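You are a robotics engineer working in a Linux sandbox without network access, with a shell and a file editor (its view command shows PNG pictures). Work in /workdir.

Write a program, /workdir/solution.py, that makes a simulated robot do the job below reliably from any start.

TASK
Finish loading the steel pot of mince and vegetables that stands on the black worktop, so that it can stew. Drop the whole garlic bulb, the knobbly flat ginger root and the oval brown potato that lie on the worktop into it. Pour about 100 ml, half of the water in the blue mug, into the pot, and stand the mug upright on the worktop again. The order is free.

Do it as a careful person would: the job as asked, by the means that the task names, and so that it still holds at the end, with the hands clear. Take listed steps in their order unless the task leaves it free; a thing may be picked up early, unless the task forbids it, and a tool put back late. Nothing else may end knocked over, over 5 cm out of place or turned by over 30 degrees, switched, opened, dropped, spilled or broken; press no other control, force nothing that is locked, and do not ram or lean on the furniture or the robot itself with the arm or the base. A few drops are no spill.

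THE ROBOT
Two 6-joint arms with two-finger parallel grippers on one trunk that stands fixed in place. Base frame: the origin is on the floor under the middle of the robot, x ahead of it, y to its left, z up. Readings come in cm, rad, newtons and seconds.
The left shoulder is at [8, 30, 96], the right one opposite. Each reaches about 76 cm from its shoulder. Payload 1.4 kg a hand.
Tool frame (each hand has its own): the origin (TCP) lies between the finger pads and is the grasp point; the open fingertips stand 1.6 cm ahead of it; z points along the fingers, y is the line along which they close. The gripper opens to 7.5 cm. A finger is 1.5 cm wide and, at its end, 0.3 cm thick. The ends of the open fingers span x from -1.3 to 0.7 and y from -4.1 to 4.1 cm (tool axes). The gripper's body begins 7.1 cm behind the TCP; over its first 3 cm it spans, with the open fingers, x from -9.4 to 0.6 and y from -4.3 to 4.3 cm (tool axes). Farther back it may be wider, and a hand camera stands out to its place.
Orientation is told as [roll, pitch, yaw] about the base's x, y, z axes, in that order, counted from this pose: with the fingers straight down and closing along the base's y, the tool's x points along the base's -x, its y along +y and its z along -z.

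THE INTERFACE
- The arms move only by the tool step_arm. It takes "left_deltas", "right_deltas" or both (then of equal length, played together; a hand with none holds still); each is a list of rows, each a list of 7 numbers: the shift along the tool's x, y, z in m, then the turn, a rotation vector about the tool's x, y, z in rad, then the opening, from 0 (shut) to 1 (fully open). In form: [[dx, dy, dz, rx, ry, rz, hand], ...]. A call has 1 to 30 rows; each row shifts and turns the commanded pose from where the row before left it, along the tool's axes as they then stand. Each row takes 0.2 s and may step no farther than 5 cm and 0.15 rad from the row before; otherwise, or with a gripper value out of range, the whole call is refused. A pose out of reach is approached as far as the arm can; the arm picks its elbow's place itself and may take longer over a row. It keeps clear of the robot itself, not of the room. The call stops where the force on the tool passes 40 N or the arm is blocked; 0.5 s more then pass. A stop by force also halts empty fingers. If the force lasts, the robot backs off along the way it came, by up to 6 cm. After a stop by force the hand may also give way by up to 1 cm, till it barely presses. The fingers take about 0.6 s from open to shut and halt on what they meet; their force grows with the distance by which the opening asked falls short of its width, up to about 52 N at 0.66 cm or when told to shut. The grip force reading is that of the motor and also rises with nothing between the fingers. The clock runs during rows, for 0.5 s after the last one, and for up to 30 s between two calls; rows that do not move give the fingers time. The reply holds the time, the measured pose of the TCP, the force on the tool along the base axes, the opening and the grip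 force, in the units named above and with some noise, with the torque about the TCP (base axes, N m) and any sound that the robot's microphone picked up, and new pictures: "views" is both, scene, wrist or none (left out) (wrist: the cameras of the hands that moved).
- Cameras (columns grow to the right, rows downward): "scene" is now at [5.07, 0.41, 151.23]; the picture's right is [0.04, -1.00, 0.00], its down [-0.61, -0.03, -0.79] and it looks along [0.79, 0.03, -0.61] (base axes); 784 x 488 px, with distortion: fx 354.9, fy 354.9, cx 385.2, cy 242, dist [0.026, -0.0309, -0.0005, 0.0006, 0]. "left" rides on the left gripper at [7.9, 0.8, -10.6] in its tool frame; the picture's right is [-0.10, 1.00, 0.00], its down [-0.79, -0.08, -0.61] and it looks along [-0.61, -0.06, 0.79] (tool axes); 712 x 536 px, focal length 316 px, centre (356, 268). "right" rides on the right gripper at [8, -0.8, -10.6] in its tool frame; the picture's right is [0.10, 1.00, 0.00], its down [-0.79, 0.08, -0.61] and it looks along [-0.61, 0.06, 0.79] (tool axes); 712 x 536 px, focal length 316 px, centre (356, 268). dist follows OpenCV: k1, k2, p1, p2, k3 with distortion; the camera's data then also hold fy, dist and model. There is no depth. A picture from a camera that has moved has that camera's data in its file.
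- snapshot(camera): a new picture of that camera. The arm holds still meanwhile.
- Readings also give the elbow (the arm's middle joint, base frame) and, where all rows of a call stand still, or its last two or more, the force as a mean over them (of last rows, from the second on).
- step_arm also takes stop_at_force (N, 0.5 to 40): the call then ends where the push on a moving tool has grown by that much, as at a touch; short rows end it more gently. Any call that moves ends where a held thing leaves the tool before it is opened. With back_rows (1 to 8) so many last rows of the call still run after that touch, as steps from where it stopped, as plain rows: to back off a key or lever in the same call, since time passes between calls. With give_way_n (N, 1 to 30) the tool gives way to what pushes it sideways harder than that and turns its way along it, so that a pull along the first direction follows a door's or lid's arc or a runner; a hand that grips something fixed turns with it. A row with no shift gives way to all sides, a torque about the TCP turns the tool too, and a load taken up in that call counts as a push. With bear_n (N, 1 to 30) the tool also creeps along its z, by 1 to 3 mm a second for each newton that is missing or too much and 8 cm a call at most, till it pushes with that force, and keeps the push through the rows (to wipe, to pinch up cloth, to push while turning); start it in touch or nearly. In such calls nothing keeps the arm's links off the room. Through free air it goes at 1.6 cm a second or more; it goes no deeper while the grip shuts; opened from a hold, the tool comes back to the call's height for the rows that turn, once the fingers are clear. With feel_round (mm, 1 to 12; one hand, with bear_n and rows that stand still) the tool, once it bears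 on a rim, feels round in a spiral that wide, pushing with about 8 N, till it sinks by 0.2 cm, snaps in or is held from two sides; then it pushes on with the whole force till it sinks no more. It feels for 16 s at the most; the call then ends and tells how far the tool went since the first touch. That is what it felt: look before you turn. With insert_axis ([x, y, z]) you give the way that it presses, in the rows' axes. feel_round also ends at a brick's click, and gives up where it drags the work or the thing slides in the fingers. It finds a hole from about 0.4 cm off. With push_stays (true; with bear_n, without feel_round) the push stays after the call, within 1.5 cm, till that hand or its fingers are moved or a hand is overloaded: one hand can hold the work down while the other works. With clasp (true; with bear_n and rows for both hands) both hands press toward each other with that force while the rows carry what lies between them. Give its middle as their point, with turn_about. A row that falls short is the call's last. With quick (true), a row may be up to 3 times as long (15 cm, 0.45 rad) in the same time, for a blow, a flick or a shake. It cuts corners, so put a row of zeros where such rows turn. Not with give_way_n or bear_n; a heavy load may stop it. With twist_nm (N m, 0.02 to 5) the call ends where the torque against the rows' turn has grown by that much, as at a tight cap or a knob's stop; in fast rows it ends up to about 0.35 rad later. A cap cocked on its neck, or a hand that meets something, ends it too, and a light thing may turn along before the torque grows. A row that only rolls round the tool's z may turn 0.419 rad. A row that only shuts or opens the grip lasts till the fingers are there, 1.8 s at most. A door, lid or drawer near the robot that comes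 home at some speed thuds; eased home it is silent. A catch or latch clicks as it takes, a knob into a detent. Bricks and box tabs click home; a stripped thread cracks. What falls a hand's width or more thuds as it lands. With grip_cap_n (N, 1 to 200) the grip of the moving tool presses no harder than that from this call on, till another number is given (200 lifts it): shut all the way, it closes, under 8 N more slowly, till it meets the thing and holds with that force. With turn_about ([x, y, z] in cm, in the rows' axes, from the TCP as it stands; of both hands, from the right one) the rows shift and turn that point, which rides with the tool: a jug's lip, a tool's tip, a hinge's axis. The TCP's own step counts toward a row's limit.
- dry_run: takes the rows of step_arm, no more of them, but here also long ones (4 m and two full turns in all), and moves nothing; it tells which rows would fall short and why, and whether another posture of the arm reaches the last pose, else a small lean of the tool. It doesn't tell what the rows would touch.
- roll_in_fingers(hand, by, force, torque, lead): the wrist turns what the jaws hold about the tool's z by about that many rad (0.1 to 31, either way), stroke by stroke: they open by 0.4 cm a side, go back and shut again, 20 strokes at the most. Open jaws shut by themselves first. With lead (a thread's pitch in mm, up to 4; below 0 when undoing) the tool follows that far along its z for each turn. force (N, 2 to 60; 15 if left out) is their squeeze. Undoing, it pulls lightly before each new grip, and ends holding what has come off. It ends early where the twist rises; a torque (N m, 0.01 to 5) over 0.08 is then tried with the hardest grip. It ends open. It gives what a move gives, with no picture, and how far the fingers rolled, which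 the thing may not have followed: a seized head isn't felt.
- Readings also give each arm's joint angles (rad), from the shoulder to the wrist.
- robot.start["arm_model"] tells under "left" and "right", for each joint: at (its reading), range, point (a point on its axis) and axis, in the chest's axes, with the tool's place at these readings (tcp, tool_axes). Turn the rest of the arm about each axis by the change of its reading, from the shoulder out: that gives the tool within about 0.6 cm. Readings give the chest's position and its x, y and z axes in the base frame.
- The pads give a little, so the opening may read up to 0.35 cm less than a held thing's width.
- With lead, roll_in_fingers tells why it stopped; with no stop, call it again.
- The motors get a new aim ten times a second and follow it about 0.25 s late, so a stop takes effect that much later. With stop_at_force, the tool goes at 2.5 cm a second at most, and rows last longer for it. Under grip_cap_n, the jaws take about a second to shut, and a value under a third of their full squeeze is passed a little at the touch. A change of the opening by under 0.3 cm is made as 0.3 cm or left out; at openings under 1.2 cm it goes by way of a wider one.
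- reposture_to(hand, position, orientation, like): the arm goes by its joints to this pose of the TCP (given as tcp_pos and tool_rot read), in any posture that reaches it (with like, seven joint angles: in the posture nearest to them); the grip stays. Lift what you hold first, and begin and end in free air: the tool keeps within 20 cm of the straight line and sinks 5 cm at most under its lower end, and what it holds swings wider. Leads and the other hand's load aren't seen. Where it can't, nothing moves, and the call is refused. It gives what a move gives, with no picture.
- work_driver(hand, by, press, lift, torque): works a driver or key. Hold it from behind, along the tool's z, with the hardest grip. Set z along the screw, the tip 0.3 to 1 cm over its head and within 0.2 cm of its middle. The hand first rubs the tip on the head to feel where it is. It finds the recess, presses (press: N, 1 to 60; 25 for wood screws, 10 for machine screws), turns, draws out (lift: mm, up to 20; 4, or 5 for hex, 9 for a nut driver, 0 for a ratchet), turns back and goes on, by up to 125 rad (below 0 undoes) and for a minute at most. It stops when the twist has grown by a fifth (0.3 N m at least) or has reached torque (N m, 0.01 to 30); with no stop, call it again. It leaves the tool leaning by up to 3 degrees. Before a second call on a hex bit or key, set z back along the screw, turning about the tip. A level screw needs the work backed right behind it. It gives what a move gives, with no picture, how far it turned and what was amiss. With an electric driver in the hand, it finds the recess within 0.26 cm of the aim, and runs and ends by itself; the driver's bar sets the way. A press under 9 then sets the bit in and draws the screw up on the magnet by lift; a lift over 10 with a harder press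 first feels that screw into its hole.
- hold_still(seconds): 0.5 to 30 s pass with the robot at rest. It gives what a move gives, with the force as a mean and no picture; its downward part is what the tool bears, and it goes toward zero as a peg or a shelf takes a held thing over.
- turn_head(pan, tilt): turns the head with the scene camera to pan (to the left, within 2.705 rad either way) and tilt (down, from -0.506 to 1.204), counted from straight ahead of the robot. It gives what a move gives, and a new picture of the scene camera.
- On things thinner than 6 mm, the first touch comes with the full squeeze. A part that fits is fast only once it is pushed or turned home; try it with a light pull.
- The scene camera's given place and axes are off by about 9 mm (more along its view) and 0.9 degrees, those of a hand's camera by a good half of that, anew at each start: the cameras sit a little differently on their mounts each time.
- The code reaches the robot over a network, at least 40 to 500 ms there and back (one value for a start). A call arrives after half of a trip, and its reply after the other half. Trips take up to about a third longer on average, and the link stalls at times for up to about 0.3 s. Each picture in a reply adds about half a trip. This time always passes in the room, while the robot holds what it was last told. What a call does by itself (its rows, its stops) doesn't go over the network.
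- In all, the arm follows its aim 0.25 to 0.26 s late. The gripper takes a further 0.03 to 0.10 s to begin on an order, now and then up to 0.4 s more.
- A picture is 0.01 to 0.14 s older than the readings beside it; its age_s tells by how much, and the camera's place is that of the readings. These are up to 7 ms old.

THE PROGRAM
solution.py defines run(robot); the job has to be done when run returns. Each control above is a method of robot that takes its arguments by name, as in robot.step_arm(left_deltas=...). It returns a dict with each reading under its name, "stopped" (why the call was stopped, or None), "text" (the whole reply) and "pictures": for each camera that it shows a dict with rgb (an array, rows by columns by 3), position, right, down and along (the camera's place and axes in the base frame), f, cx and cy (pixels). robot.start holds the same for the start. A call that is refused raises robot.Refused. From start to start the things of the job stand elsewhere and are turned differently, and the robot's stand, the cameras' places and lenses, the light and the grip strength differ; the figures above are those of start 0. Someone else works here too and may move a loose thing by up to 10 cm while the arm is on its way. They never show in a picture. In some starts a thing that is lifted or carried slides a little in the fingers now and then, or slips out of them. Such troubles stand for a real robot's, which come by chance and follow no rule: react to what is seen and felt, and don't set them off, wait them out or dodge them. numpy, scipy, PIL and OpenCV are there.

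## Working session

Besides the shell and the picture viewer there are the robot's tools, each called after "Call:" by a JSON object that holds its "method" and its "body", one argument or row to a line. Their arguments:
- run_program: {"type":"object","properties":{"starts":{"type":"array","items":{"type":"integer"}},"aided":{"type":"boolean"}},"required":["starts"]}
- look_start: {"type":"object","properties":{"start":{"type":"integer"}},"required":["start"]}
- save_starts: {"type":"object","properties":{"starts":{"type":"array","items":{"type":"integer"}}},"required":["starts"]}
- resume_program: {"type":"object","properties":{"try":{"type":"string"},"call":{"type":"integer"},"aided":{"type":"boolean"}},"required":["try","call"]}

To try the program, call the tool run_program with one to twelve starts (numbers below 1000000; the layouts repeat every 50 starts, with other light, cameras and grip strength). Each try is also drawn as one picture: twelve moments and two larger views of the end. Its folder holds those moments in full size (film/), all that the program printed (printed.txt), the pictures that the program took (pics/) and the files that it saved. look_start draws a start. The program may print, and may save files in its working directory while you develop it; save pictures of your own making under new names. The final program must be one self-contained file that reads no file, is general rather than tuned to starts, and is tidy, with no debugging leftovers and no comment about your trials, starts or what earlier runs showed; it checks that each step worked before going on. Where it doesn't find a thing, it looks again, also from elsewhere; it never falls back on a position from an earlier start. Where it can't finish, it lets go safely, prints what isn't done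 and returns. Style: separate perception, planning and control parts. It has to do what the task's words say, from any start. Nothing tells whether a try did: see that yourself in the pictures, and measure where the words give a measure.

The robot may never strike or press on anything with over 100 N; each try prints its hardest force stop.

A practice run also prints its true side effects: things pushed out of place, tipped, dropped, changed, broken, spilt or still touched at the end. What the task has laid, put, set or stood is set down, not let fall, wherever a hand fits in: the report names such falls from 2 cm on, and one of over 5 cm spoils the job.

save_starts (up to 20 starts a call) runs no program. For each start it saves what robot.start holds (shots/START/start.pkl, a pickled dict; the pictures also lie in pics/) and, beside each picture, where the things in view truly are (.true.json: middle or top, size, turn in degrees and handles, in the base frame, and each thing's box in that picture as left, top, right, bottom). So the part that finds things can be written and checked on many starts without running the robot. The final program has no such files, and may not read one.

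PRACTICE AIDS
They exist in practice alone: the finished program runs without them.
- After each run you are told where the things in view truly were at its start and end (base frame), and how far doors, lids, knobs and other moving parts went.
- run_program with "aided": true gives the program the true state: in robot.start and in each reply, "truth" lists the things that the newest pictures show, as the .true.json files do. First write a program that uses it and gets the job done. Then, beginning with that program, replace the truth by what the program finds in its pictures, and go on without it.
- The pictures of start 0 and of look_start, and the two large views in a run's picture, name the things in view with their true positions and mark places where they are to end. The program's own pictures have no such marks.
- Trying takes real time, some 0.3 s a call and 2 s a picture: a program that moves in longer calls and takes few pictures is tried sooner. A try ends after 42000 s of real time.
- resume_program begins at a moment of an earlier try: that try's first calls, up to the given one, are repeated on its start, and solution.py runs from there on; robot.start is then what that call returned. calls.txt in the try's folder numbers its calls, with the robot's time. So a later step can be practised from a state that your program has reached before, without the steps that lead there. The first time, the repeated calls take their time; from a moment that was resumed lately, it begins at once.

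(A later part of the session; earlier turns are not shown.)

```bash
cd /workdir; cat src/00_head.py src/10_geometry.py src/20_things.py src/30_robot.py
```

```text
"""Load a stew pot: put in the garlic, the ginger and the potato, and pour in 100 ml from the mug.

The parts, in order: geometry, models of the things and of the robot, perception, planning, control,
the skills that join these three, and the job itself. Lengths are in cm, angles in rad and volumes in ml;
places are in the base frame unless another is named.
"""
import math
from dataclasses import dataclass, replace
from functools import cached_property, partial

import cv2
import numpy as np
from scipy import ndimage
from scipy.optimize import brentq, least_squares
from scipy.spatial.transform import Rotation


# ======================================================================================
# Geometry
# ======================================================================================

FORWARD, LEFT, UP = np.eye(3)
TURN = 2 * math.pi


def length(vectors):
    return np.linalg.norm(vectors, axis=-1)


def unit(vectors):
    return vectors / np.maximum(length(vectors), 1e-9)[..., None]


def dot(first, second):
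    return (first * second).sum(-1)


def level_part(vectors):
    return vectors * np.array([1.0, 1.0, 0.0])


def bearing(angles):
    """Level unit vectors at these angles from straight ahead."""
    angles = np.asarray(angles, float)
    return np.stack([np.cos(angles), np.sin(angles), np.zeros_like(angles)], -1)


def azimuth(vectors):
    return np.arctan2(vectors[..., 1], vectors[..., 0])


def angle_between(first, second):
    return np.arccos(np.clip(dot(unit(first), unit(second)), -1, 1))


def round_angles(count):
    return np.arange(count) * TURN / count


def rotation(vectors):
    vectors = np.array(vectors, float)
    return Rotation.from_rotvec(vectors.reshape(-1, 3)).as_matrix().reshape(vectors.shape + (3,))


def about(axis, angles):
    return rotation(axis * np.asarray(angles, float)[..., None])


def rotation_vector(matrix):
    return Rotation.from_matrix(matrix).as_rotvec()


def turned(matrices, vectors):
    return (matrices @ np.asarray(vectors, float)[..., None])[..., 0]


def combinations(*values):
    """Every combination of the given values, as one flat array for each argument."""
    return [grid.ravel() for grid in np.meshgrid(*values, indexing="ij")]


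def ramp(values, low, high):
    """0 up to low, 1 from high on, and straight in between."""
    return np.clip((values - low) / (high - low), 0, 1)


@dataclass(frozen=True)
class Pose:
    """A place with its axes (the matrix's columns), or an array of such."""
    position: np.ndarray
    axes: np.ndarray

    def __matmul__(self, other):
        return Pose(self.position + turned(self.axes, other.position), self.axes @ other.axes)

    def __getitem__(self, index):
        return Pose(self.position[index], self.axes[index])

    def inverse(self):
        back = np.swapaxes(self.axes, -1, -2)
        return Pose(-turned(back, self.position), back)

    def shifted(self, shift):
        position = self.position + shift
        return Pose(position, np.broadcast_to(self.axes, position.shape + (3,)))

    def carry(self, points):
        """Where a list of points, given in this pose's own frame, lies."""
        return self.position[..., None, :] + points @ np.swapaxes(self.axes, -1, -2)

    @property
    def z(self):
        return self.axes[..., 2]


def chain(first, last, count):
    return np.linspace(first, last, count)


# ======================================================================================
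# Models of the things
# ======================================================================================

WORKTOP_Z = 92.0
NO_BALLS = np.zeros((0, 4))
GENTLE_SQUEEZE, FULL_SQUEEZE = 30.0, 200.0


@dataclass(frozen=True, eq=False)
class Shape:
    """Balls (x, y, z, radius) over the thing's foot, and for a vessel its round wall."""
    name: str
    height: float
    balls: np.ndarray
    radius: float = 0.0
    wall: float = 0.0
    filled_to: float = 0.0
    colour: str = ""
    is_round: bool = True
    squeeze: float = FULL_SQUEEZE


@dataclass(frozen=True)
class Hold:
    """A place where a food can be pinched: the point between the jaws, the direction along them, the width.

    Where the jaws meet two knobs, spread is the distance between the knobs' middles.
    """
    point: tuple
    along: float
    width: float
    spread: float = 0.0
    cost: float = 0.0


@dataclass(frozen=True, eq=False)
class Food(Shape):
    holds: tuple = ()


@dataclass(frozen=True, eq=False)
class Thing:
    shape: Shape
    pose: Pose

    @property
    def position(self):
        return self.pose.position

    @property
    def top(self):
        return self.position + self.shape.height * self.pose.z

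    @cached_property
    def balls(self):
        return np.c_[self.pose.carry(self.shape.balls[:, :3]), self.shape.balls[:, 3]]


def standing(shape, position, yaw=0.0):
    return Thing(shape, Pose(np.asarray(position, float), about(UP, yaw)))


def overturned(food):
    holds = [replace(hold, point=food.height * UP + np.multiply(hold.point, [1, -1, -1]), along=-hold.along)
             for hold in food.holds]
    return replace(food, balls=food.balls * [1, -1, -1, 1] + [0, 0, food.height, 0], holds=tuple(holds))


GARLIC = Food(
    "garlic bulb", 5.1,
    np.vstack([np.c_[0.62 * bearing(round_angles(6))[:, :2], np.full((6, 2), 2.12)],
               [[0, 0, 3.3, 1.1], [0, 0, 4.7, 0.4]]]),
    colour="white", squeeze=GENTLE_SQUEEZE, holds=(Hold((0, 0, 2.2), 0.0, 5.4),))
POTATO = Food(
    "potato", 5.3,
    np.array([[-1.67, -0.69, 2.2, 2.38], [-1.34, 1.21, 2.62, 2.04], [1.5, -0.36, 2.85, 2.66],
              [0.63, 0.52, 3.05, 2.46], [-2.02, 0.29, 2.32, 2.46], [2.0, -0.13, 2.98, 2.34],
              [-0.24, -0.51, 2.56, 2.69], [-0.6, 1.06, 2.82, 2.15], [-2.45, -0.51, 2.4, 1.95],
              [-2.18, 0.65, 2.4, 2.22], [2.27, -0.58, 2.92, 2.14], [1.85, 0.66, 3.05, 2.01]]),
    colour="tan", is_round=False, squeeze=GENTLE_SQUEEZE, holds=(Hold((-0.3, 0, 2.6), 0.0, 6.4),))
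GINGER = Food(
    "ginger root", 2.8,
    np.vstack([[[-3.5, -0.59, 1.38, 1.16]],
               chain([-2.55, -0.68, 1.38, 1.36], [0.68, -0.46, 1.38, 1.26], 4),
               chain([1.5, -0.55, 1.38, 1.33], [3.15, -0.73, 1.38, 1.46], 3),
               chain([-0.79, 0.57, 1.38, 1.23], [0.17, 2.08, 1.38, 1.2], 3),
               chain([2.38, 0.62, 1.38, 0.71], [3.61, 1.5, 1.38, 1.04], 3),
               chain([0.7, -1.73, 1.38, 0.84], [0.8, -2.3, 1.38, 0.97], 2)]),
    colour="tan", is_round=False,
    holds=(Hold((0.47, -0.02, 1.38), 0.14, 6.6, 4.4), Hold((-3.0, -0.64, 1.38), 0.0, 2.7, cost=1.0),
           Hold((3.34, 0.18, 1.38), -0.21, 4.8, 2.3, 1.5), Hold((1.8, 1.8, 1.38), 1.4, 5.7, 3.5, 2.0),
           Hold((-3.0, -0.64, 1.38), -0.4, 2.7, cost=2.0), Hold((-3.0, -0.64, 1.38), 0.4, 2.7, cost=2.0)))
FOODS = (POTATO, GINGER, GARLIC)

POT = Shape(
    "pot", 10.7,
    np.array([[side * x, y, 8.3, 0.7] for side in (-1, 1)
              for x, y in [(14.6, -3.7), (15.8, -3.6), (14.6, 3.7), (15.8, 3.6)]
              + [(16.5, y) for y in np.linspace(-2.8, 2.8, 5)]]),
    radius=13.9, wall=1.0, filled_to=3.5)
MUG = Shape(
    "mug", 9.5,
    np.array([[x, 0, z, 0.7] for x, z in [(4.4, 7.6), (5.4, 7.8), (6.4, 7.3), (7.0, 6.3), (7.0, 5.1),
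                                          (6.5, 4.0), (5.6, 3.1), (4.5, 2.6)]]),
    radius=3.9, wall=0.4, filled_to=5.5, colour="blue")
BOTTLE = Shape("oil bottle", 27.3, NO_BALLS, radius=4.4, wall=4.4, filled_to=27.3)

MUG_WHITE_RADIUS = 3.72
MUG_FOOT = (3.5, 0.2)
MUG_INNER_RADIUS = 3.5
MUG_INNER_DEPTH = 8.9
MUG_MASS = 0.3


def water_at_depth(depth):
    """The water in the upright mug when its surface lies this far under the rim."""
    return math.pi * MUG_INNER_RADIUS ** 2 * (MUG_INNER_DEPTH - depth)


def depth_of_water(water):
    return MUG_INNER_DEPTH - water / (math.pi * MUG_INNER_RADIUS ** 2)


def water_kept(tilt):
    """The most water that stays in the mug at this tilt."""
    across = np.linspace(-MUG_INNER_RADIUS, MUG_INNER_RADIUS, 201)
    chord = 2 * np.sqrt(MUG_INNER_RADIUS ** 2 - across ** 2)
    column = np.maximum(MUG_INNER_DEPTH - (across + MUG_INNER_RADIUS) * math.tan(tilt), 0)
    return float((chord * column).sum() * (across[1] - across[0]))


def tilt_keeping(water):
    return brentq(lambda tilt: water_kept(tilt) - np.clip(water, 10, 330), 0, 1.5)


def mug_load(held, water):
    """The centre of mass of a held mug, and its mass."""
    return np.r_[held.pose.carry(3.8 * UP[None])[0], MUG_MASS + water / 1000]


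def carried_balls(thing):
    """Balls that cover a thing, in its own frame."""
    if thing.shape is not MUG:
        return thing.shape.balls
    ring = 2.9 * bearing(round_angles(10))
    rings = [np.c_[ring + z * UP, np.full(10, 1.1)] for z in (1.0, 4.7, 8.5)]
    return np.vstack(rings + [MUG.balls])


# ======================================================================================
# Model of the robot
# ======================================================================================

FINGERS_DOWN = np.diag([-1.0, 1.0, -1.0])
FULL_OPENING = 7.5
FINGERTIP = np.array([-0.3, 0.0, 1.6])
FINGER_WEDGE = 0.82
OFF_THE_FINGERS = np.array([math.sin(FINGER_WEDGE / 2), 0.0, math.cos(FINGER_WEDGE / 2)])
FINGER_APEX = np.array([0.45, 3.88, 1.55])
NO_LOAD = np.zeros(4)


def tool_axes(heading, pitch, roll=0.0):
    """The fingers lean toward the heading by pitch from straight down, then roll about themselves."""
    return about(UP, heading) @ about(-LEFT, pitch) @ FINGERS_DOWN @ about(UP, roll)


def hand_balls(opening):
    """Balls that cover the hand and its camera, in the tool frame."""
    balls = []
    for z, back, radius in [(1.35, -1.3, 0.22), (0.6, -2.1, 0.3), (-0.4, -3.2, 0.42), (-1.6, -4.5, 0.6),
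                            (-3.2, -6.4, 0.9), (-5.4, -9.0, 1.35)]:
        count = 3 if z > -1 else 4 if z > -3 else 5
        for x in np.linspace(back + radius, 0.7 - radius, count):
            balls += [[x, side * (opening / 2 + radius), z, radius] for side in (-1, 1)]
    rail = max(3.0, opening / 2 + 0.8, 5.2 - opening / 2)
    balls += [[x, y, -8.4, 2.0] for x in (-8.0, -4.4, -0.8) for y in (-rail, 0, rail)]
    balls += [[-4.4, 0, z, 3.4] for z in (-12.0, -15.5, -19.0)]
    balls += [[x, 0, -12.2, 1.6] for x in (0.5, 3.0, 5.5)] + [[8.7, 0, -11.6, 2.5]]
    return np.array(balls)


class Linkage:
    """Kinematics and statics of one arm, for single postures or poses as well as arrays of them."""
    SHOULDER_OUT, UPPER_ARM, FOREARM, WRIST_LINK, ELBOW_CRANK = 2.0, 26.4, 25.23, 7.4, 0.2395
    WRIST_TO_TCP = np.array([4.41, 0.0, 16.67])
    LOWEST = np.array([-1.5, -1.3, 0.52, -1.5, -1.5, -2.0])
    HIGHEST = np.array([1.5, 1.75, 2.95, 1.5, 1.5, 2.0])
    STIFFNESS = np.array([80.0, 71.0, 67.0, 10.4, 6.7, 8.1])

    def __init__(self, side):
        self.sign = 1 if side == "left" else -1
        self.base = np.array([6.0, 30.0 * self.sign, 96.0])
        self.offsets = np.zeros(6)      # the true joint angles less those that are read
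        self.most_lag = 0.125           # a joint that lags its command by much more counts as blocked

    def frames(self, joints):
        """A point on each joint's axis, the axes' directions and the tool's pose."""
        swing, shoulder, elbow, wrist, yaw, roll = np.moveaxis(joints, -1, 0)
        out, normal = bearing(swing), bearing(swing + math.pi / 2)

        def from_upright(angle):
            return np.sin(angle)[..., None] * out + np.cos(angle)[..., None] * UP

        def mixed(first, second, angle):
            return np.cos(angle)[..., None] * first + np.sin(angle)[..., None] * second

        link = from_upright(shoulder + elbow + wrist)
        yaw_axis = from_upright(shoulder + elbow + wrist - math.pi / 2)
        z, y = mixed(link, normal, yaw), mixed(normal, -link, yaw)
        axes = np.stack([mixed(-yaw_axis, -y, roll), mixed(y, -yaw_axis, roll), z], -1)
        at_shoulder = self.base + self.SHOULDER_OUT * out
        at_elbow = at_shoulder + self.UPPER_ARM * from_upright(shoulder)
        at_wrist = at_elbow + self.FOREARM * from_upright(shoulder + elbow - self.ELBOW_CRANK)
        at_hand = at_wrist + self.WRIST_LINK * link
        points = np.stack([self.base + 0 * out, at_shoulder, at_elbow, at_wrist, at_hand, at_hand], -2)
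        directions = np.stack([UP + 0 * out, normal, normal, normal, yaw_axis, -z], -2)
        return points, directions, Pose(at_hand + axes @ self.WRIST_TO_TCP, axes)

    def pose(self, joints):
        return self.frames(joints)[2]

    def joints(self, pose, within_reach=False):
        """The posture for a tool pose. For one too far off it is overstretched, or else falls short."""
        hand = pose.position - pose.axes @ self.WRIST_TO_TCP - self.base
        swing = azimuth(hand)
        out = bearing(swing)
        yaw = np.arcsin(np.clip(dot(pose.z, bearing(swing + math.pi / 2)), -1, 1))
        pitch = np.arctan2(dot(pose.z, out), -pose.z[..., 2])
        under = -np.cos(pitch)[..., None] * out - np.sin(pitch)[..., None] * UP
        roll = np.arctan2(dot(under, pose.axes[..., 1]), dot(under, pose.axes[..., 0]))
        ahead = dot(hand, out) - self.SHOULDER_OUT - self.WRIST_LINK * np.sin(pitch)
        above = hand[..., 2] + self.WRIST_LINK * np.cos(pitch)
        upper, fore = self.UPPER_ARM, self.FOREARM
        cosine = (ahead ** 2 + above ** 2 - upper ** 2 - fore ** 2) / (2 * upper * fore)
        bend = np.arccos(np.clip(cosine, -1, 1)) - np.sqrt(np.maximum(cosine - 1, 0))
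        if within_reach:
            bend = np.maximum(bend, self.LOWEST[2] - self.ELBOW_CRANK + 0.05)
        shoulder = np.arctan2(ahead, above) - np.arctan2(fore * np.sin(bend), upper + fore * np.cos(bend))
        elbow = bend + self.ELBOW_CRANK
        return np.stack([swing, shoulder, elbow, math.pi - pitch - shoulder - elbow, yaw, roll], -1)

    def margin(self, joints):
        """How far the nearest joint is from the end of its useful range; below 0 it is past it."""
        read = joints - self.offsets
        return np.minimum(read - self.LOWEST, self.HIGHEST - read).min(-1)

    def clipped(self, joints):
        return np.clip(joints - self.offsets, self.LOWEST + 0.05, self.HIGHEST - 0.05) + self.offsets

    def jacobian(self, joints, point):
        """How a point that rides on the hand shifts (first three rows) and turns with each joint."""
        points, directions, _ = self.frames(joints)
        return np.vstack([np.cross(directions, point - points).T, directions.T])

    def sag(self, joints, load):
        """How far a load (x, y, z in the tool frame, and kg) bends each of the soft joints."""
        points, directions, pose = self.frames(joints)
        levers = np.cross(directions, pose.carry(load[None, :3]) - points)[..., 2]
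        return -levers * load[3] * 0.0981 / self.STIFFNESS

    def lag(self, joints, load):
        """The most by which a joint that bears the load stays behind its command."""
        sag = self.sag(joints, load)
        return (np.abs(sag) + np.maximum(np.sign(sag) * self.offsets, 0)).max(-1)

    def body(self, joints, riders):
        """Centres and radii of balls that cover the forearm, the wrist and what rides on the tool."""
        points, directions, pose = self.frames(joints)
        elbow, wrist, hand = points[..., 2, :], points[..., 3, :], points[..., 4, :]
        links = np.stack([(elbow + wrist) / 2, (elbow + 3 * wrist) / 4, wrist,
                          hand + 5.5 * directions[..., 4, :]], -2)
        centres = np.concatenate([pose.carry(riders[:, :3]), links], -2)
        return centres, np.r_[riders[:, 3], 4.0, 4.0, 4.5, 3.8]
```

```bash
cd /workdir; cat src/40_perception.py
```

```text
# ======================================================================================
# Perception
# ======================================================================================

MAP_STEP = 0.25


class View:
    """A picture without distortion, the camera's pose (right, down, along) and colour maps of it."""

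    def __init__(self, picture):
        self.focal = np.array([picture["f"], picture.get("fy", picture["f"])], float)
        self.centre = np.array([picture["cx"], picture["cy"]], float)
        rgb = np.ascontiguousarray(picture["rgb"])
        if picture.get("dist") is not None:
            lens = np.vstack([np.c_[np.diag(self.focal), self.centre], UP])
            rgb = cv2.undistort(rgb, lens, np.array(picture["dist"], float))
        self.rgb = cv2.GaussianBlur(rgb.astype(np.float32), (0, 0), 0.6)
        axes = np.array([picture["right"], picture["down"], picture["along"]], float).T
        self.camera = Pose(np.array(picture["position"], float), Rotation.from_matrix(axes).as_matrix())
        self.hidden = np.zeros(rgb.shape[:2], bool)

    @property
    def eye(self):
        return self.camera.position

    def project(self, points):
        local = (points - self.eye) @ self.camera.axes
        return local[..., :2] / np.maximum(local[..., 2:], 0.1) * self.focal + self.centre

    def rays(self, pixels):
        flat = (pixels - self.centre) / self.focal
        return unit(np.concatenate([flat, np.ones_like(flat[..., :1])], -1) @ self.camera.axes.T)

    def covered(self, points):
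        """The pixels inside the convex outline of these points."""
        mask = np.zeros(self.hidden.shape, np.uint8)
        corners = np.clip(self.project(points), -4000, 4000).astype(np.int32)
        return cv2.fillConvexPoly(mask, cv2.convexHull(corners), 1) > 0

    def lookup(self, image, points):
        """The image's values where the points show, and 0 where they are out of sight."""
        padded = np.pad(np.where(self.hidden, 0, image).astype(np.float32), 1)
        pixels = np.clip(self.project(points) + 1.5, 0, np.array(padded.shape[::-1]) - 1).astype(int)
        return padded[pixels[..., 1], pixels[..., 0]]

    def sample(self, image, pixels):
        """The image's values between pixels, and NaN where they are out of sight."""
        return ndimage.map_coordinates(np.where(self.hidden, np.nan, image), [pixels[..., 1], pixels[..., 0]],
                                       order=1, mode="constant", cval=np.nan)

    def sees(self, points):
        return self.lookup(~self.hidden, points) > 0

    @cached_property
    def tints(self):
        """Redness and yellowness: log ratios of the channels, counted from the room's greys."""
        logs = np.log(self.rgb + 6)
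        tints = logs[..., :2] - logs[..., 1:]
        grey = (self.rgb[..., 1] > 50) & (np.abs(tints).max(-1) < 0.25) & ~self.hidden
        return np.moveaxis(tints - (np.median(tints[grey], 0) if grey.any() else 0), -1, 0)

    @cached_property
    def brightness(self):
        return np.log(self.rgb[..., 0] + 25)

    @cached_property
    def blueness(self):
        return 2 * (self.rgb[..., 2] - self.rgb[..., 0]) / (self.rgb[..., 2] + self.rgb[..., 0] + 25)

    def likeness(self, colour):
        """For each pixel, from -1 to 1, how well it has the colour."""
        red, yellow = self.tints
        dark, bright = np.percentile(self.brightness[~self.hidden], [12, 85])
        light = ramp(self.brightness, dark, bright)
        if colour == "tan":
            match = ramp(light, 0.1, 0.3) * ramp(yellow, 0.17, 0.3) * ramp(yellow, 0.95, 0.75) * ramp(red, 0.02, 0.1)
        elif colour == "white":
            match = ramp(light, 0.3, 0.55) * ramp(np.abs(yellow), 0.25, 0.15) * ramp(np.abs(red), 0.2, 0.12)
        elif colour == "yellow":
            match = ramp(light, 0.3, 0.5) * ramp(yellow, 0.75, 1.0) * ramp(np.abs(red - 0.1), 0.25, 0.15)
        elif colour == "blue":
            match = ramp(-red - yellow, 0.3, 0.7)
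        else:
            match = ramp(cv2.GaussianBlur(np.abs(red - cv2.GaussianBlur(red, (0, 0), 2.5)), (0, 0), 2), 0.03, 0.08)
        return 2 * match - 1


def hide_hand(view, tool, opening):
    """Mark the pixels of a hand camera's view that the hand itself takes up."""
    half = opening / 2
    finger = np.array([(0.75, -0.05, 1.65), (0.75, 0.4, 1.65), (-1.3, -0.05, 1.65), (0.7, 2.7, -5.9),
                       (0.7, 0.0, -6.5), (-9.0, 0.0, -6.0), (0.7, 1.6, -7.2)])
    rail = max(4.6, 6.0 - half)
    parts = [(finger + half * LEFT) * [1, side, 1] for side in (-1, 1)]
    parts.append(np.array([(x, y, z) for x in (0.7, -9.4) for y in (-rail, rail) for z in (-6.0, -12.0)]))
    hand = np.any([view.covered(tool.carry(part)) for part in parts], 0)
    view.hidden = view.hidden | ndimage.binary_dilation(hand, iterations=3)


def camera_mount(view, tool):
    """The hand camera's pose on the open hand, from where the fingertips show against a light wall."""
    mount = tool.inverse() @ view.camera
    rays = []
    for side in (-1, 1):
        expected = view.project(tool.carry(FINGER_APEX[None] * [1, side, 1]))[0]
        left, top = expected.astype(int) - 36
        patch = view.rgb[top:top + 80, left:left + 72].mean(-1)
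        wall, finger = np.median(patch[:8]), np.percentile(patch[-10:], 10)
        labels, count = ndimage.label(patch < (wall + finger) / 2)
        if wall < 1.5 * finger or count == 0:
            return None
        rows, columns = np.nonzero(labels == 1 + np.bincount(labels[-1], minlength=count + 1)[1:].argmax())
        apex = np.array([left + columns[rows <= rows.min() + 2].mean(), top + rows.min() - 0.5])
        rays.append(tool.axes.T @ view.rays(apex))
    reach = np.linalg.lstsq(np.c_[-rays[0], rays[1]], 2 * FINGER_APEX[1] * LEFT, rcond=None)[0]
    position = FINGER_APEX * [1, 0, 1] - (rays[0] * reach[0] + rays[1] * reach[1]) / 2
    return Pose(position, mount.axes) if length(position - mount.position) < 2.5 else None


def straight_edges(view):
    """For each straight edge, the normal of the plane through it and the camera, and its length."""
    grey = view.rgb.mean(-1)
    contrast = np.log(cv2.GaussianBlur(grey, (0, 0), 0.4) + 25) - np.log(cv2.GaussianBlur(grey, (0, 0), 12) + 25)
    found = cv2.createLineSegmentDetector().detect(np.clip(128 + 260 * contrast, 0, 255).astype(np.uint8))[0]
    ends = np.zeros((0, 2, 2)) if found is None else found.reshape(-1, 2, 2).astype(float)
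    shunned = ndimage.binary_dilation(view.hidden | (view.blueness > 0.6), iterations=4)
    shunned[:3] = shunned[-3:] = shunned[:, :3] = shunned[:, -3:] = True
    probes = np.array([[0.8, 0.2], [0.5, 0.5], [0.2, 0.8]]) @ ends
    pixels = np.clip(probes, 0, np.array(grey.shape[::-1]) - 1).astype(int)
    lengths = length(ends[:, 0] - ends[:, 1])
    keep = (lengths > 18) & ~shunned[pixels[..., 1], pixels[..., 0]].any(1)
    return unit(np.cross(view.rays(ends[keep, 0]), view.rays(ends[keep, 1]))), lengths[keep]


def room_correction(view, doubt):
    """The turn that lines the picture's edges (tiles, cupboards) up with the base axes.

    doubt is the spread of the error expected. Returns the rotation vector and its covariance.
    """
    normals, lengths = straight_edges(view)
    trials = np.stack(combinations(*[np.linspace(-2.6, 2.6, 17) * doubt] * 3), -1)
    misses = np.abs(np.einsum("kij,nj->kni", rotation(trials), normals)).min(-1, initial=1)
    support = (np.minimum(lengths, 120) * np.exp(-(misses / (0.008 + 0.12 * doubt)) ** 2)).sum(-1)
    correction = trials[np.argmax(support - 25 * dot(trials, trials) / doubt ** 2)]
    noise = np.hypot(0.002, 0.25 / lengths)
    for tolerance in (0.015, 0.01, 0.008, 0.006, 0.006, 0.006):
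        corrected = normals @ rotation(correction).T
        along = np.eye(3)[np.abs(corrected).argmin(-1)]
        miss, slope = dot(corrected, along), np.cross(corrected, along)
        weight = 1 / (noise * (1 + miss ** 2 / (tolerance ** 2 + noise ** 2))) ** 2
        information = (slope.T * weight) @ slope
        step = np.linalg.solve(information + np.eye(3) / doubt ** 2,
                               slope.T @ (weight * miss) + correction / doubt ** 2)
        correction = rotation_vector(rotation(-step) @ rotation(correction))
    return correction, 4 * np.linalg.inv(information + np.eye(3))


def sight_gaps(view, thing, points):
    """By how much the line of sight to each point misses the thing's balls."""
    centres = thing.balls[:, :3] - view.eye
    squares = dot(centres, centres) - (unit(points - view.eye) @ centres.T) ** 2
    return (np.sqrt(np.maximum(squares, 0)) - thing.balls[:, 3]).min(-1)


def ball_outline(view, thing):
    """Points round each ball as the camera sees it, their outward directions, and which are on the outline."""
    centres, radii = thing.balls[:, :3] - view.eye, thing.balls[:, 3]
    sight = unit(centres)[:, None]
    side = unit(np.cross(sight, view.camera.axes[:, 1]))
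    angles = round_angles(28)[:, None]
    sine = np.minimum(radii / length(centres), 0.9)[:, None, None]
    outward = (np.cos(angles) * side + np.sin(angles) * np.cross(sight, side)) * np.sqrt(1 - sine ** 2) - sight * sine
    points = view.eye + (centres[:, None] + radii[:, None, None] * outward).reshape(-1, 3)
    return points, outward.reshape(-1, 3), sight_gaps(view, thing, points) > -0.02


def rim_outline(view, thing, radius, height):
    """A circle round a vessel's axis, in the same form as ball_outline."""
    radial = bearing(round_angles(72)) @ thing.pose.axes.T
    points = thing.position + height * thing.pose.z + radius * radial
    outward = unit(np.cross(np.cross(thing.pose.z, radial), points - view.eye))
    return points, outward * np.sign(dot(outward, radial))[:, None], np.ones(72, bool)


def wall_outline(view, mug):
    """The two straight sides of the mug, in the same form as ball_outline."""
    axis = mug.pose.z
    toward = view.eye - mug.position - axis * dot(view.eye - mug.position, axis)
    cosine = min(MUG.radius / length(toward), 0.95)
    sides = np.repeat([-1.0, 1.0], 14)[:, None] * np.cross(axis, unit(toward))
    outward = cosine * unit(toward) + math.sqrt(1 - cosine ** 2) * sides
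    depths = np.tile(np.linspace(0.8, 7.0, 14), 2)[:, None]
    return mug.top - depths * axis + (MUG.radius - 0.021 * depths) * outward, outward, np.ones(28, bool)


def outlines(view, thing):
    """A thing's outlines, each with the image that is higher inside of it than outside."""
    if thing.shape is POT:
        return [(view.brightness, rim_outline(view, thing, POT.radius - 0.1, POT.height - 0.25))]
    if thing.shape is MUG:
        return [(view.brightness, rim_outline(view, thing, MUG_WHITE_RADIUS, MUG.height)),
                (view.blueness, wall_outline(view, thing))]
    return [(view.brightness, ball_outline(view, thing))]


def blue_outlines(view, mug):
    """The borders of the mug's blue outer wall, which stay clear in any light: sides, foot and near rim."""
    toward = bearing(round_angles(72)) @ mug.pose.axes.T @ unit(view.eye - mug.top)
    borders = [wall_outline(view, mug)]
    for circle, away in (((MUG_WHITE_RADIUS, MUG.height), mug.pose.z), (MUG_FOOT, -mug.pose.z)):
        points, across, _ = rim_outline(view, mug, *circle)
        borders.append((points, across * np.sign(across @ away)[:, None], toward > 0.4))
    return [(view.blueness, (points, outward, shown & (sight_gaps(view, mug, points) > 0.5)))
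            for points, outward, shown in borders]


def find_edges(view, image, pixels, normals, reach):
    """Along each normal, where within reach the image falls most steeply, and by how much."""
    steps = np.arange(-reach - 1, reach + 1.01, 0.5)
    profiles = view.sample(image, pixels[:, None] + normals[:, None] * steps[:, None])
    falls, steps = np.nan_to_num(profiles[:, :-2] - profiles[:, 2:]), steps[1:-1]
    best = (falls * (1 - 0.3 * (steps / reach) ** 2))[:, 1:-1].argmax(-1) + 1
    before, peak, after = (falls[np.arange(len(best)), best + k] for k in (-1, 0, 1))
    fraction = np.clip((before - after) / np.minimum(before - 2 * peak + after, -1e-6), -1, 1)
    return pixels + normals * (steps[best] + 0.25 * fraction)[:, None], peak


def standing_freedoms(shape, shift):
    """A standing thing may shift and, unless it is round, turn about the upright."""
    return np.diag([shift, shift, shift, 0, 0, 0.3])[[0, 1, 2] if shape.is_round else [0, 1, 2, 5]]


def fit_outline(view, thing, freedoms, reaches, outlines=outlines):
    """Move a thing till its outline lies on the picture's edges.

    Each row of freedoms is a likely step: a shift and a turn about the thing's foot. reaches are the
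    shrinking distances within which edges are sought. Returns the thing and the share of outline that fits.
    """
    def moved(values):
        change = values @ freedoms
        return Thing(thing.shape, Pose(thing.position + change[:3], rotation(change[3:]) @ thing.pose.axes))

    pixel = max(dot(thing.top - view.eye, view.camera.z), 5.0) / view.focal[0]
    values, share = np.zeros(len(freedoms)), 0.0
    for reach in reaches:
        reach = max(reach / pixel, 1.5)
        targets = []
        for image, (points, outward, shown) in outlines(view, moved(values)):
            shown = shown & view.sees(points)
            pixels = view.project(points[shown])
            normals = unit(view.project(points[shown] + 0.1 * outward[shown]) - pixels)
            edges, strength = find_edges(view, image, pixels, normals, reach)
            targets.append((shown, edges, normals, ramp(strength, 0.02, 0.15)))
        weights = np.concatenate([target[3] for target in targets])
        if weights.sum() < 12:
            return thing, 0.0

        def misses(trial):
            return np.concatenate([dot(view.project(outline[0][shown]) - edges, normals)
                                   for (_, outline), (shown, edges, normals, _) in
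                                   zip(outlines(view, moved(trial)), targets)])

        scale = max(reach / 4, 0.5)
        values = least_squares(lambda trial: np.r_[misses(trial) * weights / scale, trial], values,
                               loss="soft_l1" if reach > 8 else "cauchy", max_nfev=12).x
        share = np.mean(np.exp(-(misses(values) / max(1.0, 0.15 / pixel)) ** 2) * (weights > 0.3))
    return moved(values), share


def probes(view, thing, margin):
    """Points that should show the thing's colour and points that should not, margin from its outline."""
    if thing.shape is POT:
        ring = [rim_outline(view, thing, radius, POT.height)[0] for radius in (13.4, 14.2 + margin, 12.6 - margin)]
        return ring[0], np.vstack(ring[1:])
    if thing.shape is MUG:
        toward = azimuth(thing.pose.axes.T @ (view.eye - thing.position))
        near = bearing(toward + np.linspace(-0.9, 0.9, 9))
        sides, outward, _ = (part[::2] for part in wall_outline(view, thing))
        blue = thing.pose.carry(np.vstack([3.9 * near + (9.4 - 1.3 * margin) * UP, 3.6 * near + 1.5 * margin * UP]))
        other = thing.pose.carry(np.vstack([(3.6 - margin) * bearing(round_angles(18)) + MUG.height * UP,
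                                            3.7 * near - 1.5 * margin * UP]))
        low = dot(thing.top - sides, thing.pose.z) > 2.5
        return np.vstack([blue, (sides - margin * outward)[low]]), np.vstack([other, sides + margin * outward])
    points, outward, shown = ball_outline(view, thing)
    stride = max(1, shown.sum() // 36)
    points, outward = points[shown][::stride], outward[shown][::stride]
    return np.vstack([points - margin * outward, thing.balls[:, :3]]), points + margin * outward


def best_placing(view, image, things, spans, step, margin):
    """Try each thing at shifts within spans; the one that best matches the image, and how well (up to 1)."""
    shifts = np.stack(combinations(*[np.arange(-int(span / step), int(span / step) + 1) * step for span in spans]), -1)
    best = (things[0], -1.0)
    for thing in things:
        inner, outer = probes(view, thing, margin)
        values = view.lookup(image, np.vstack([inner, outer]) + shifts[:, None])
        scores = (values[:, :len(inner)].mean(-1) - values[:, len(inner):].mean(-1)) / 2
        index = np.argmax(scores - 0.002 * length(shifts))
        if scores[index] > best[1]:
            best = (Thing(thing.shape, thing.pose.shifted(shifts[index])), float(scores[index]))
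    return best


def colour_spots(view, image, height, size, count, allowed=None):
    """Places on the worktop over which the image has its strongest patches of about this size."""
    x, y = np.meshgrid(np.arange(25.0, 100.0, 0.5), np.arange(-80.0, 65.0, 0.5), indexing="ij")
    places = np.stack([x, y, np.full_like(x, WORKTOP_Z)], -1)
    seen = np.maximum(view.lookup(image, places + height * UP), 0)
    patches = ndimage.gaussian_filter(seen, 0.6 * size) - 0.8 * ndimage.gaussian_filter(seen, 1.6 * size)
    peaks = (patches == ndimage.maximum_filter(patches, int(2 * size))) & (patches > 0.08)
    if allowed is not None:
        peaks &= allowed(places)
    return places[peaks][np.argsort(-patches[peaks])[:count]]


def vessel_pixels(view, vessel, grow=0.0):
    return view.covered(np.vstack([rim_outline(view, vessel, vessel.shape.radius + grow, height)[0]
                                   for height in (0.0, vessel.shape.height)]))


def with_handles(view, vessel, beside, before, trust=0.0):
    """The vessel turned so that its handles lie where the images show them, beside its body or before it.

    Where they show in neither, trust favours the line along which they were thought to lie.
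    """
    body = vessel_pixels(view, vessel, 0.2)
    yaws = round_angles(120)
    points = Pose(vessel.position, about(UP, yaws)).carry(vessel.shape.balls[:, :3])
    in_front = dot(points - vessel.position, level_part(view.eye - vessel.position)) > 0
    scores = view.lookup(np.where(body, 0, beside), points) + in_front * view.lookup(np.where(body, before, 0), points)
    agreement = bearing(yaws) @ vessel.pose.axes[:, 0]
    scores = ndimage.gaussian_filter1d(scores.sum(-1), 1.0, mode="wrap") + trust * (agreement ** 2 + 0.2 * agreement)
    return standing(vessel.shape, vessel.position, yaws[np.argmax(scores)])


def with_mug_handle(view, mug):
    """The mug turned to where its handle shows: blue beside its wall, and a lighter blue before it."""
    blue = view.likeness("blue")
    wall = view.brightness[vessel_pixels(view, mug) & (blue > 0)]
    lighter = ramp(view.brightness - (np.median(wall) if len(wall) else 0.0), 0.15, 0.55)
    return with_handles(view, mug, blue, np.minimum(blue, 2 * lighter - 1), trust=1.0)


def ridges(view):
    """From -1 to 1, how much brighter each pixel is than its surroundings."""
    fine = cv2.GaussianBlur(view.brightness, (0, 0), 0.8) - cv2.GaussianBlur(view.brightness, (0, 0), 4.0)
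    return np.clip(fine / 0.15, -1, 1)


def fit_on_worktop(view, thing):
    """Fit a thing seen from afar, then slide it along the line of sight till it stands on the worktop."""
    thing, share = fit_outline(view, thing, standing_freedoms(thing.shape, 1.5), (0.7, 0.4, 0.3))
    sight = thing.top - view.eye
    return Thing(thing.shape, thing.pose.shifted(sight * (WORKTOP_Z - thing.position[2]) / sight[2])), share


def find_pot(view, last_seen=None):
    """The pot, found by its bright rim round its speckled filling or near where it was last seen, or None."""
    bright = ridges(view)
    spots = list(colour_spots(view, view.likeness("speckled"), POT.filled_to, 16.0, 3))
    for spot in spots if last_seen is None else [last_seen.position, *spots]:
        trials = [standing(POT, spot + nearer * unit(view.eye - spot)) for nearer in (-4, -2, 0, 2, 4)]
        pot, score = best_placing(view, bright, trials, (8, 6, 0), 0.35, 0.4)
        if score > 0.3:
            pot, share = fit_on_worktop(view, pot)
            if share > 0.5:
                wire = 2 * ramp(ndimage.maximum_filter(bright, 3), 0.2, 0.8) - 1
                return with_handles(view, pot, wire, np.minimum(wire, 0.5))
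    return None


def find_moved_pot(view, pot):
    """The pot, if its rim, which an arm may partly hide, shows somewhere else than it did; else None."""
    found, score = best_placing(view, ridges(view), [pot], (11, 11, 0), 0.35, 0.4)
    return found if score > 0.2 and length(found.position - pot.position) > 1.5 else None


def patches_in_pot(view, pot, colour):
    """A map, in steps of MAP_STEP round the pot's middle, of smooth light patches on its filling."""
    steps = np.arange(-POT.radius, POT.radius, MAP_STEP)
    offsets = np.stack(np.meshgrid(steps, steps, [POT.filled_to + 2.0], indexing="ij"), -1)[:, :, 0]
    places = pot.position + offsets
    at_rim = places + (view.eye - places) * (pot.top - places)[..., 2:] / (view.eye - places)[..., 2:]
    inside = (length(offsets[..., :2]) < POT.radius - 1.5) & (length(at_rim - pot.top) < POT.radius - 1.3)
    light = view.lookup(view.brightness, places)
    smooth = view.lookup(np.minimum(view.likeness(colour), -view.likeness("speckled")), places) > 0
    return inside & smooth & (light > np.percentile(light[inside], 40) + 0.2)


def find_new_in_pot(before, after, food, pot):
    """The food, if a patch of its colour has appeared in the pot from one map to the other, or None."""
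    new = ndimage.binary_opening(after & ~ndimage.binary_dilation(before), np.ones((4, 4)))
    if new.sum() * MAP_STEP ** 2 < 3.0:
        return None
    x, y = np.median(np.argwhere(new), 0) * MAP_STEP - POT.radius
    return standing(food, pot.position + [x, y, POT.filled_to - 1.0])


def find_mug(view):
    blue = view.likeness("blue")
    placings = [best_placing(view, blue, [standing(MUG, spot)], (5, 4, 0), 0.3, 0.5)
                for spot in colour_spots(view, blue, 4.0, 7.0, 4)]
    for mug, score in sorted(placings, key=lambda placing: -placing[1]):
        if score > 0.55:
            mug, share = fit_on_worktop(view, mug)
            if share > 0.4:
                return with_mug_handle(view, standing(MUG, mug.position, azimuth(mug.position - view.eye)))
    return None


def find_bottle(view):
    """The oil bottle, found by its yellow label; it only matters as something to keep clear of."""
    spots = colour_spots(view, view.likeness("yellow"), 9.5, 7.0, 1)
    return standing(BOTTLE, spots[0] + 3.5 * unit(level_part(spots[0] - view.eye))) if len(spots) else None


def find_food(view, food, pot, others):
    """The food as it lies on the worktop, near the pot and clear of the other things, or None."""
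    image = view.likeness(food.colour)
    for vessel in (thing for thing in [pot, *others] if thing.shape.radius):
        image = np.where(view.covered(rim_outline(view, vessel, vessel.shape.radius, vessel.shape.height)[0]), 0, image)

    def allowed(places):
        distance = length(places - pot.position)
        free = [length(places - thing.position) > 3.0 + thing.shape.radius for thing in others]
        return np.all([distance > POT.radius, distance < 52.0, *free], 0)

    ways = [(food, [0.0], 0.0)] if food.is_round else [
        (shape, yaws, odds) for shape, odds in ((food, 0.0), (overturned(food), -0.08))
        for yaws in round_angles(24).reshape(2, 12)]
    trials = [([standing(shape, spot, yaw) for yaw in yaws], odds)
              for spot in colour_spots(view, image, food.height / 2, 5.5, 6, allowed) for shape, yaws, odds in ways]
    placings = [(*best_placing(view, image, things, (1.6, 1.6, 0), 0.4, 0.4), odds) for things, odds in trials]
    best, best_match = None, 1.3
    for thing, score, odds in sorted(placings, key=lambda placing: -placing[1])[:4]:
        thing, share = fit_on_worktop(view, thing)
        if score + share + odds > best_match:
            best, best_match = thing, score + share + odds
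    return best


def find_again(view, thing, span):
    """A thing in a hand camera's view, within span of where it is expected, or None."""
    image = cv2.GaussianBlur(view.likeness(thing.shape.colour).astype(np.float32), (0, 0), 1.5)
    best, best_match = None, 0.85
    for turns in [[0.0]] if thing.shape.is_round else [[-0.25, 0.0, 0.25], [math.pi]]:
        trials = [Thing(thing.shape, Pose(thing.position, about(UP, turn) @ thing.pose.axes)) for turn in turns]
        found, _ = best_placing(view, image, trials, (span,) * 3, 0.45, 0.55)
        found, score = best_placing(view, image, [found], (0.6,) * 3, 0.15, 0.35)
        found, share = fit_outline(view, found, standing_freedoms(thing.shape, 1.0), (0.6, 0.35, 0.2, 0.15))
        if score + share > best_match:
            best, best_match = found, score + share + 0.05
    return best


def find_held_mug(view, mug, just_taken):
    """The mug in the fingers, or None; all in the tool frame.

    Once the fingers have centred it, it can only slide off their wedge and swing about the pinch.
    """
    pinch = FINGERTIP - 1.5 * OFF_THE_FINGERS

    def freedoms(thing):
        shifts = np.eye(3) if just_taken else OFF_THE_FINGERS[None]
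        turns = np.array([0.1 * LEFT, 0.03 * np.cross(LEFT, thing.pose.z)])
        return np.block([[shifts, 0 * shifts], [np.cross(turns, thing.position - pinch), turns]])

    image = cv2.GaussianBlur(view.likeness("blue").astype(np.float32), (0, 0), 1.5)
    slipped = [Thing(MUG, Pose(pinch + slide * OFF_THE_FINGERS, about(LEFT, swing)) @ mug.pose.shifted(-pinch))
               for slide, swing in zip(*combinations(np.arange(-0.6, 2.0, 0.3), np.linspace(-0.5, 0.5, 15)))]
    best, best_share = None, 0.35
    for trial in (mug, best_placing(view, image, slipped, (0, 0, 0), 1.0, 0.35)[0]):
        found, share = fit_outline(view, trial, freedoms(trial), (0.7, 0.4, 0.25, 0.2), blue_outlines)
        if share > best_share:
            best, best_share = found, share + 0.05
    return best


def find_water(view, mug, least, most):
    """The water in the standing mug, from where its green tint begins on the far wall, or None."""
    angles = azimuth(mug.position - view.eye) + np.linspace(-1.2, 1.2, 80)
    depths = np.arange(depth_of_water(most), depth_of_water(least), 0.04)
    wall = mug.top + MUG_INNER_RADIUS * bearing(angles) - depths[:, None, None] * UP
    at_rim = wall + (view.eye - wall) * depths[:, None, None] / (view.eye - wall)[..., 2:]
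    open_to_view = (length(at_rim - mug.top) < MUG_INNER_RADIUS - 0.2) | (depths[:, None] < 2.0)
    redness = np.where(open_to_view, view.sample(view.tints[0], view.project(wall)), np.nan)
    redness = redness[:-2] + redness[1:-1] + redness[2:]
    falls = np.ma.masked_invalid(redness[:-6] - redness[6:]) / 3
    strength = np.ma.median(falls, 1).filled(0) * (falls.count(1) >= 12)
    best = int(np.argmax(strength))
    return water_at_depth(depths[best + 4]) if strength[best] > 0.018 else None
```

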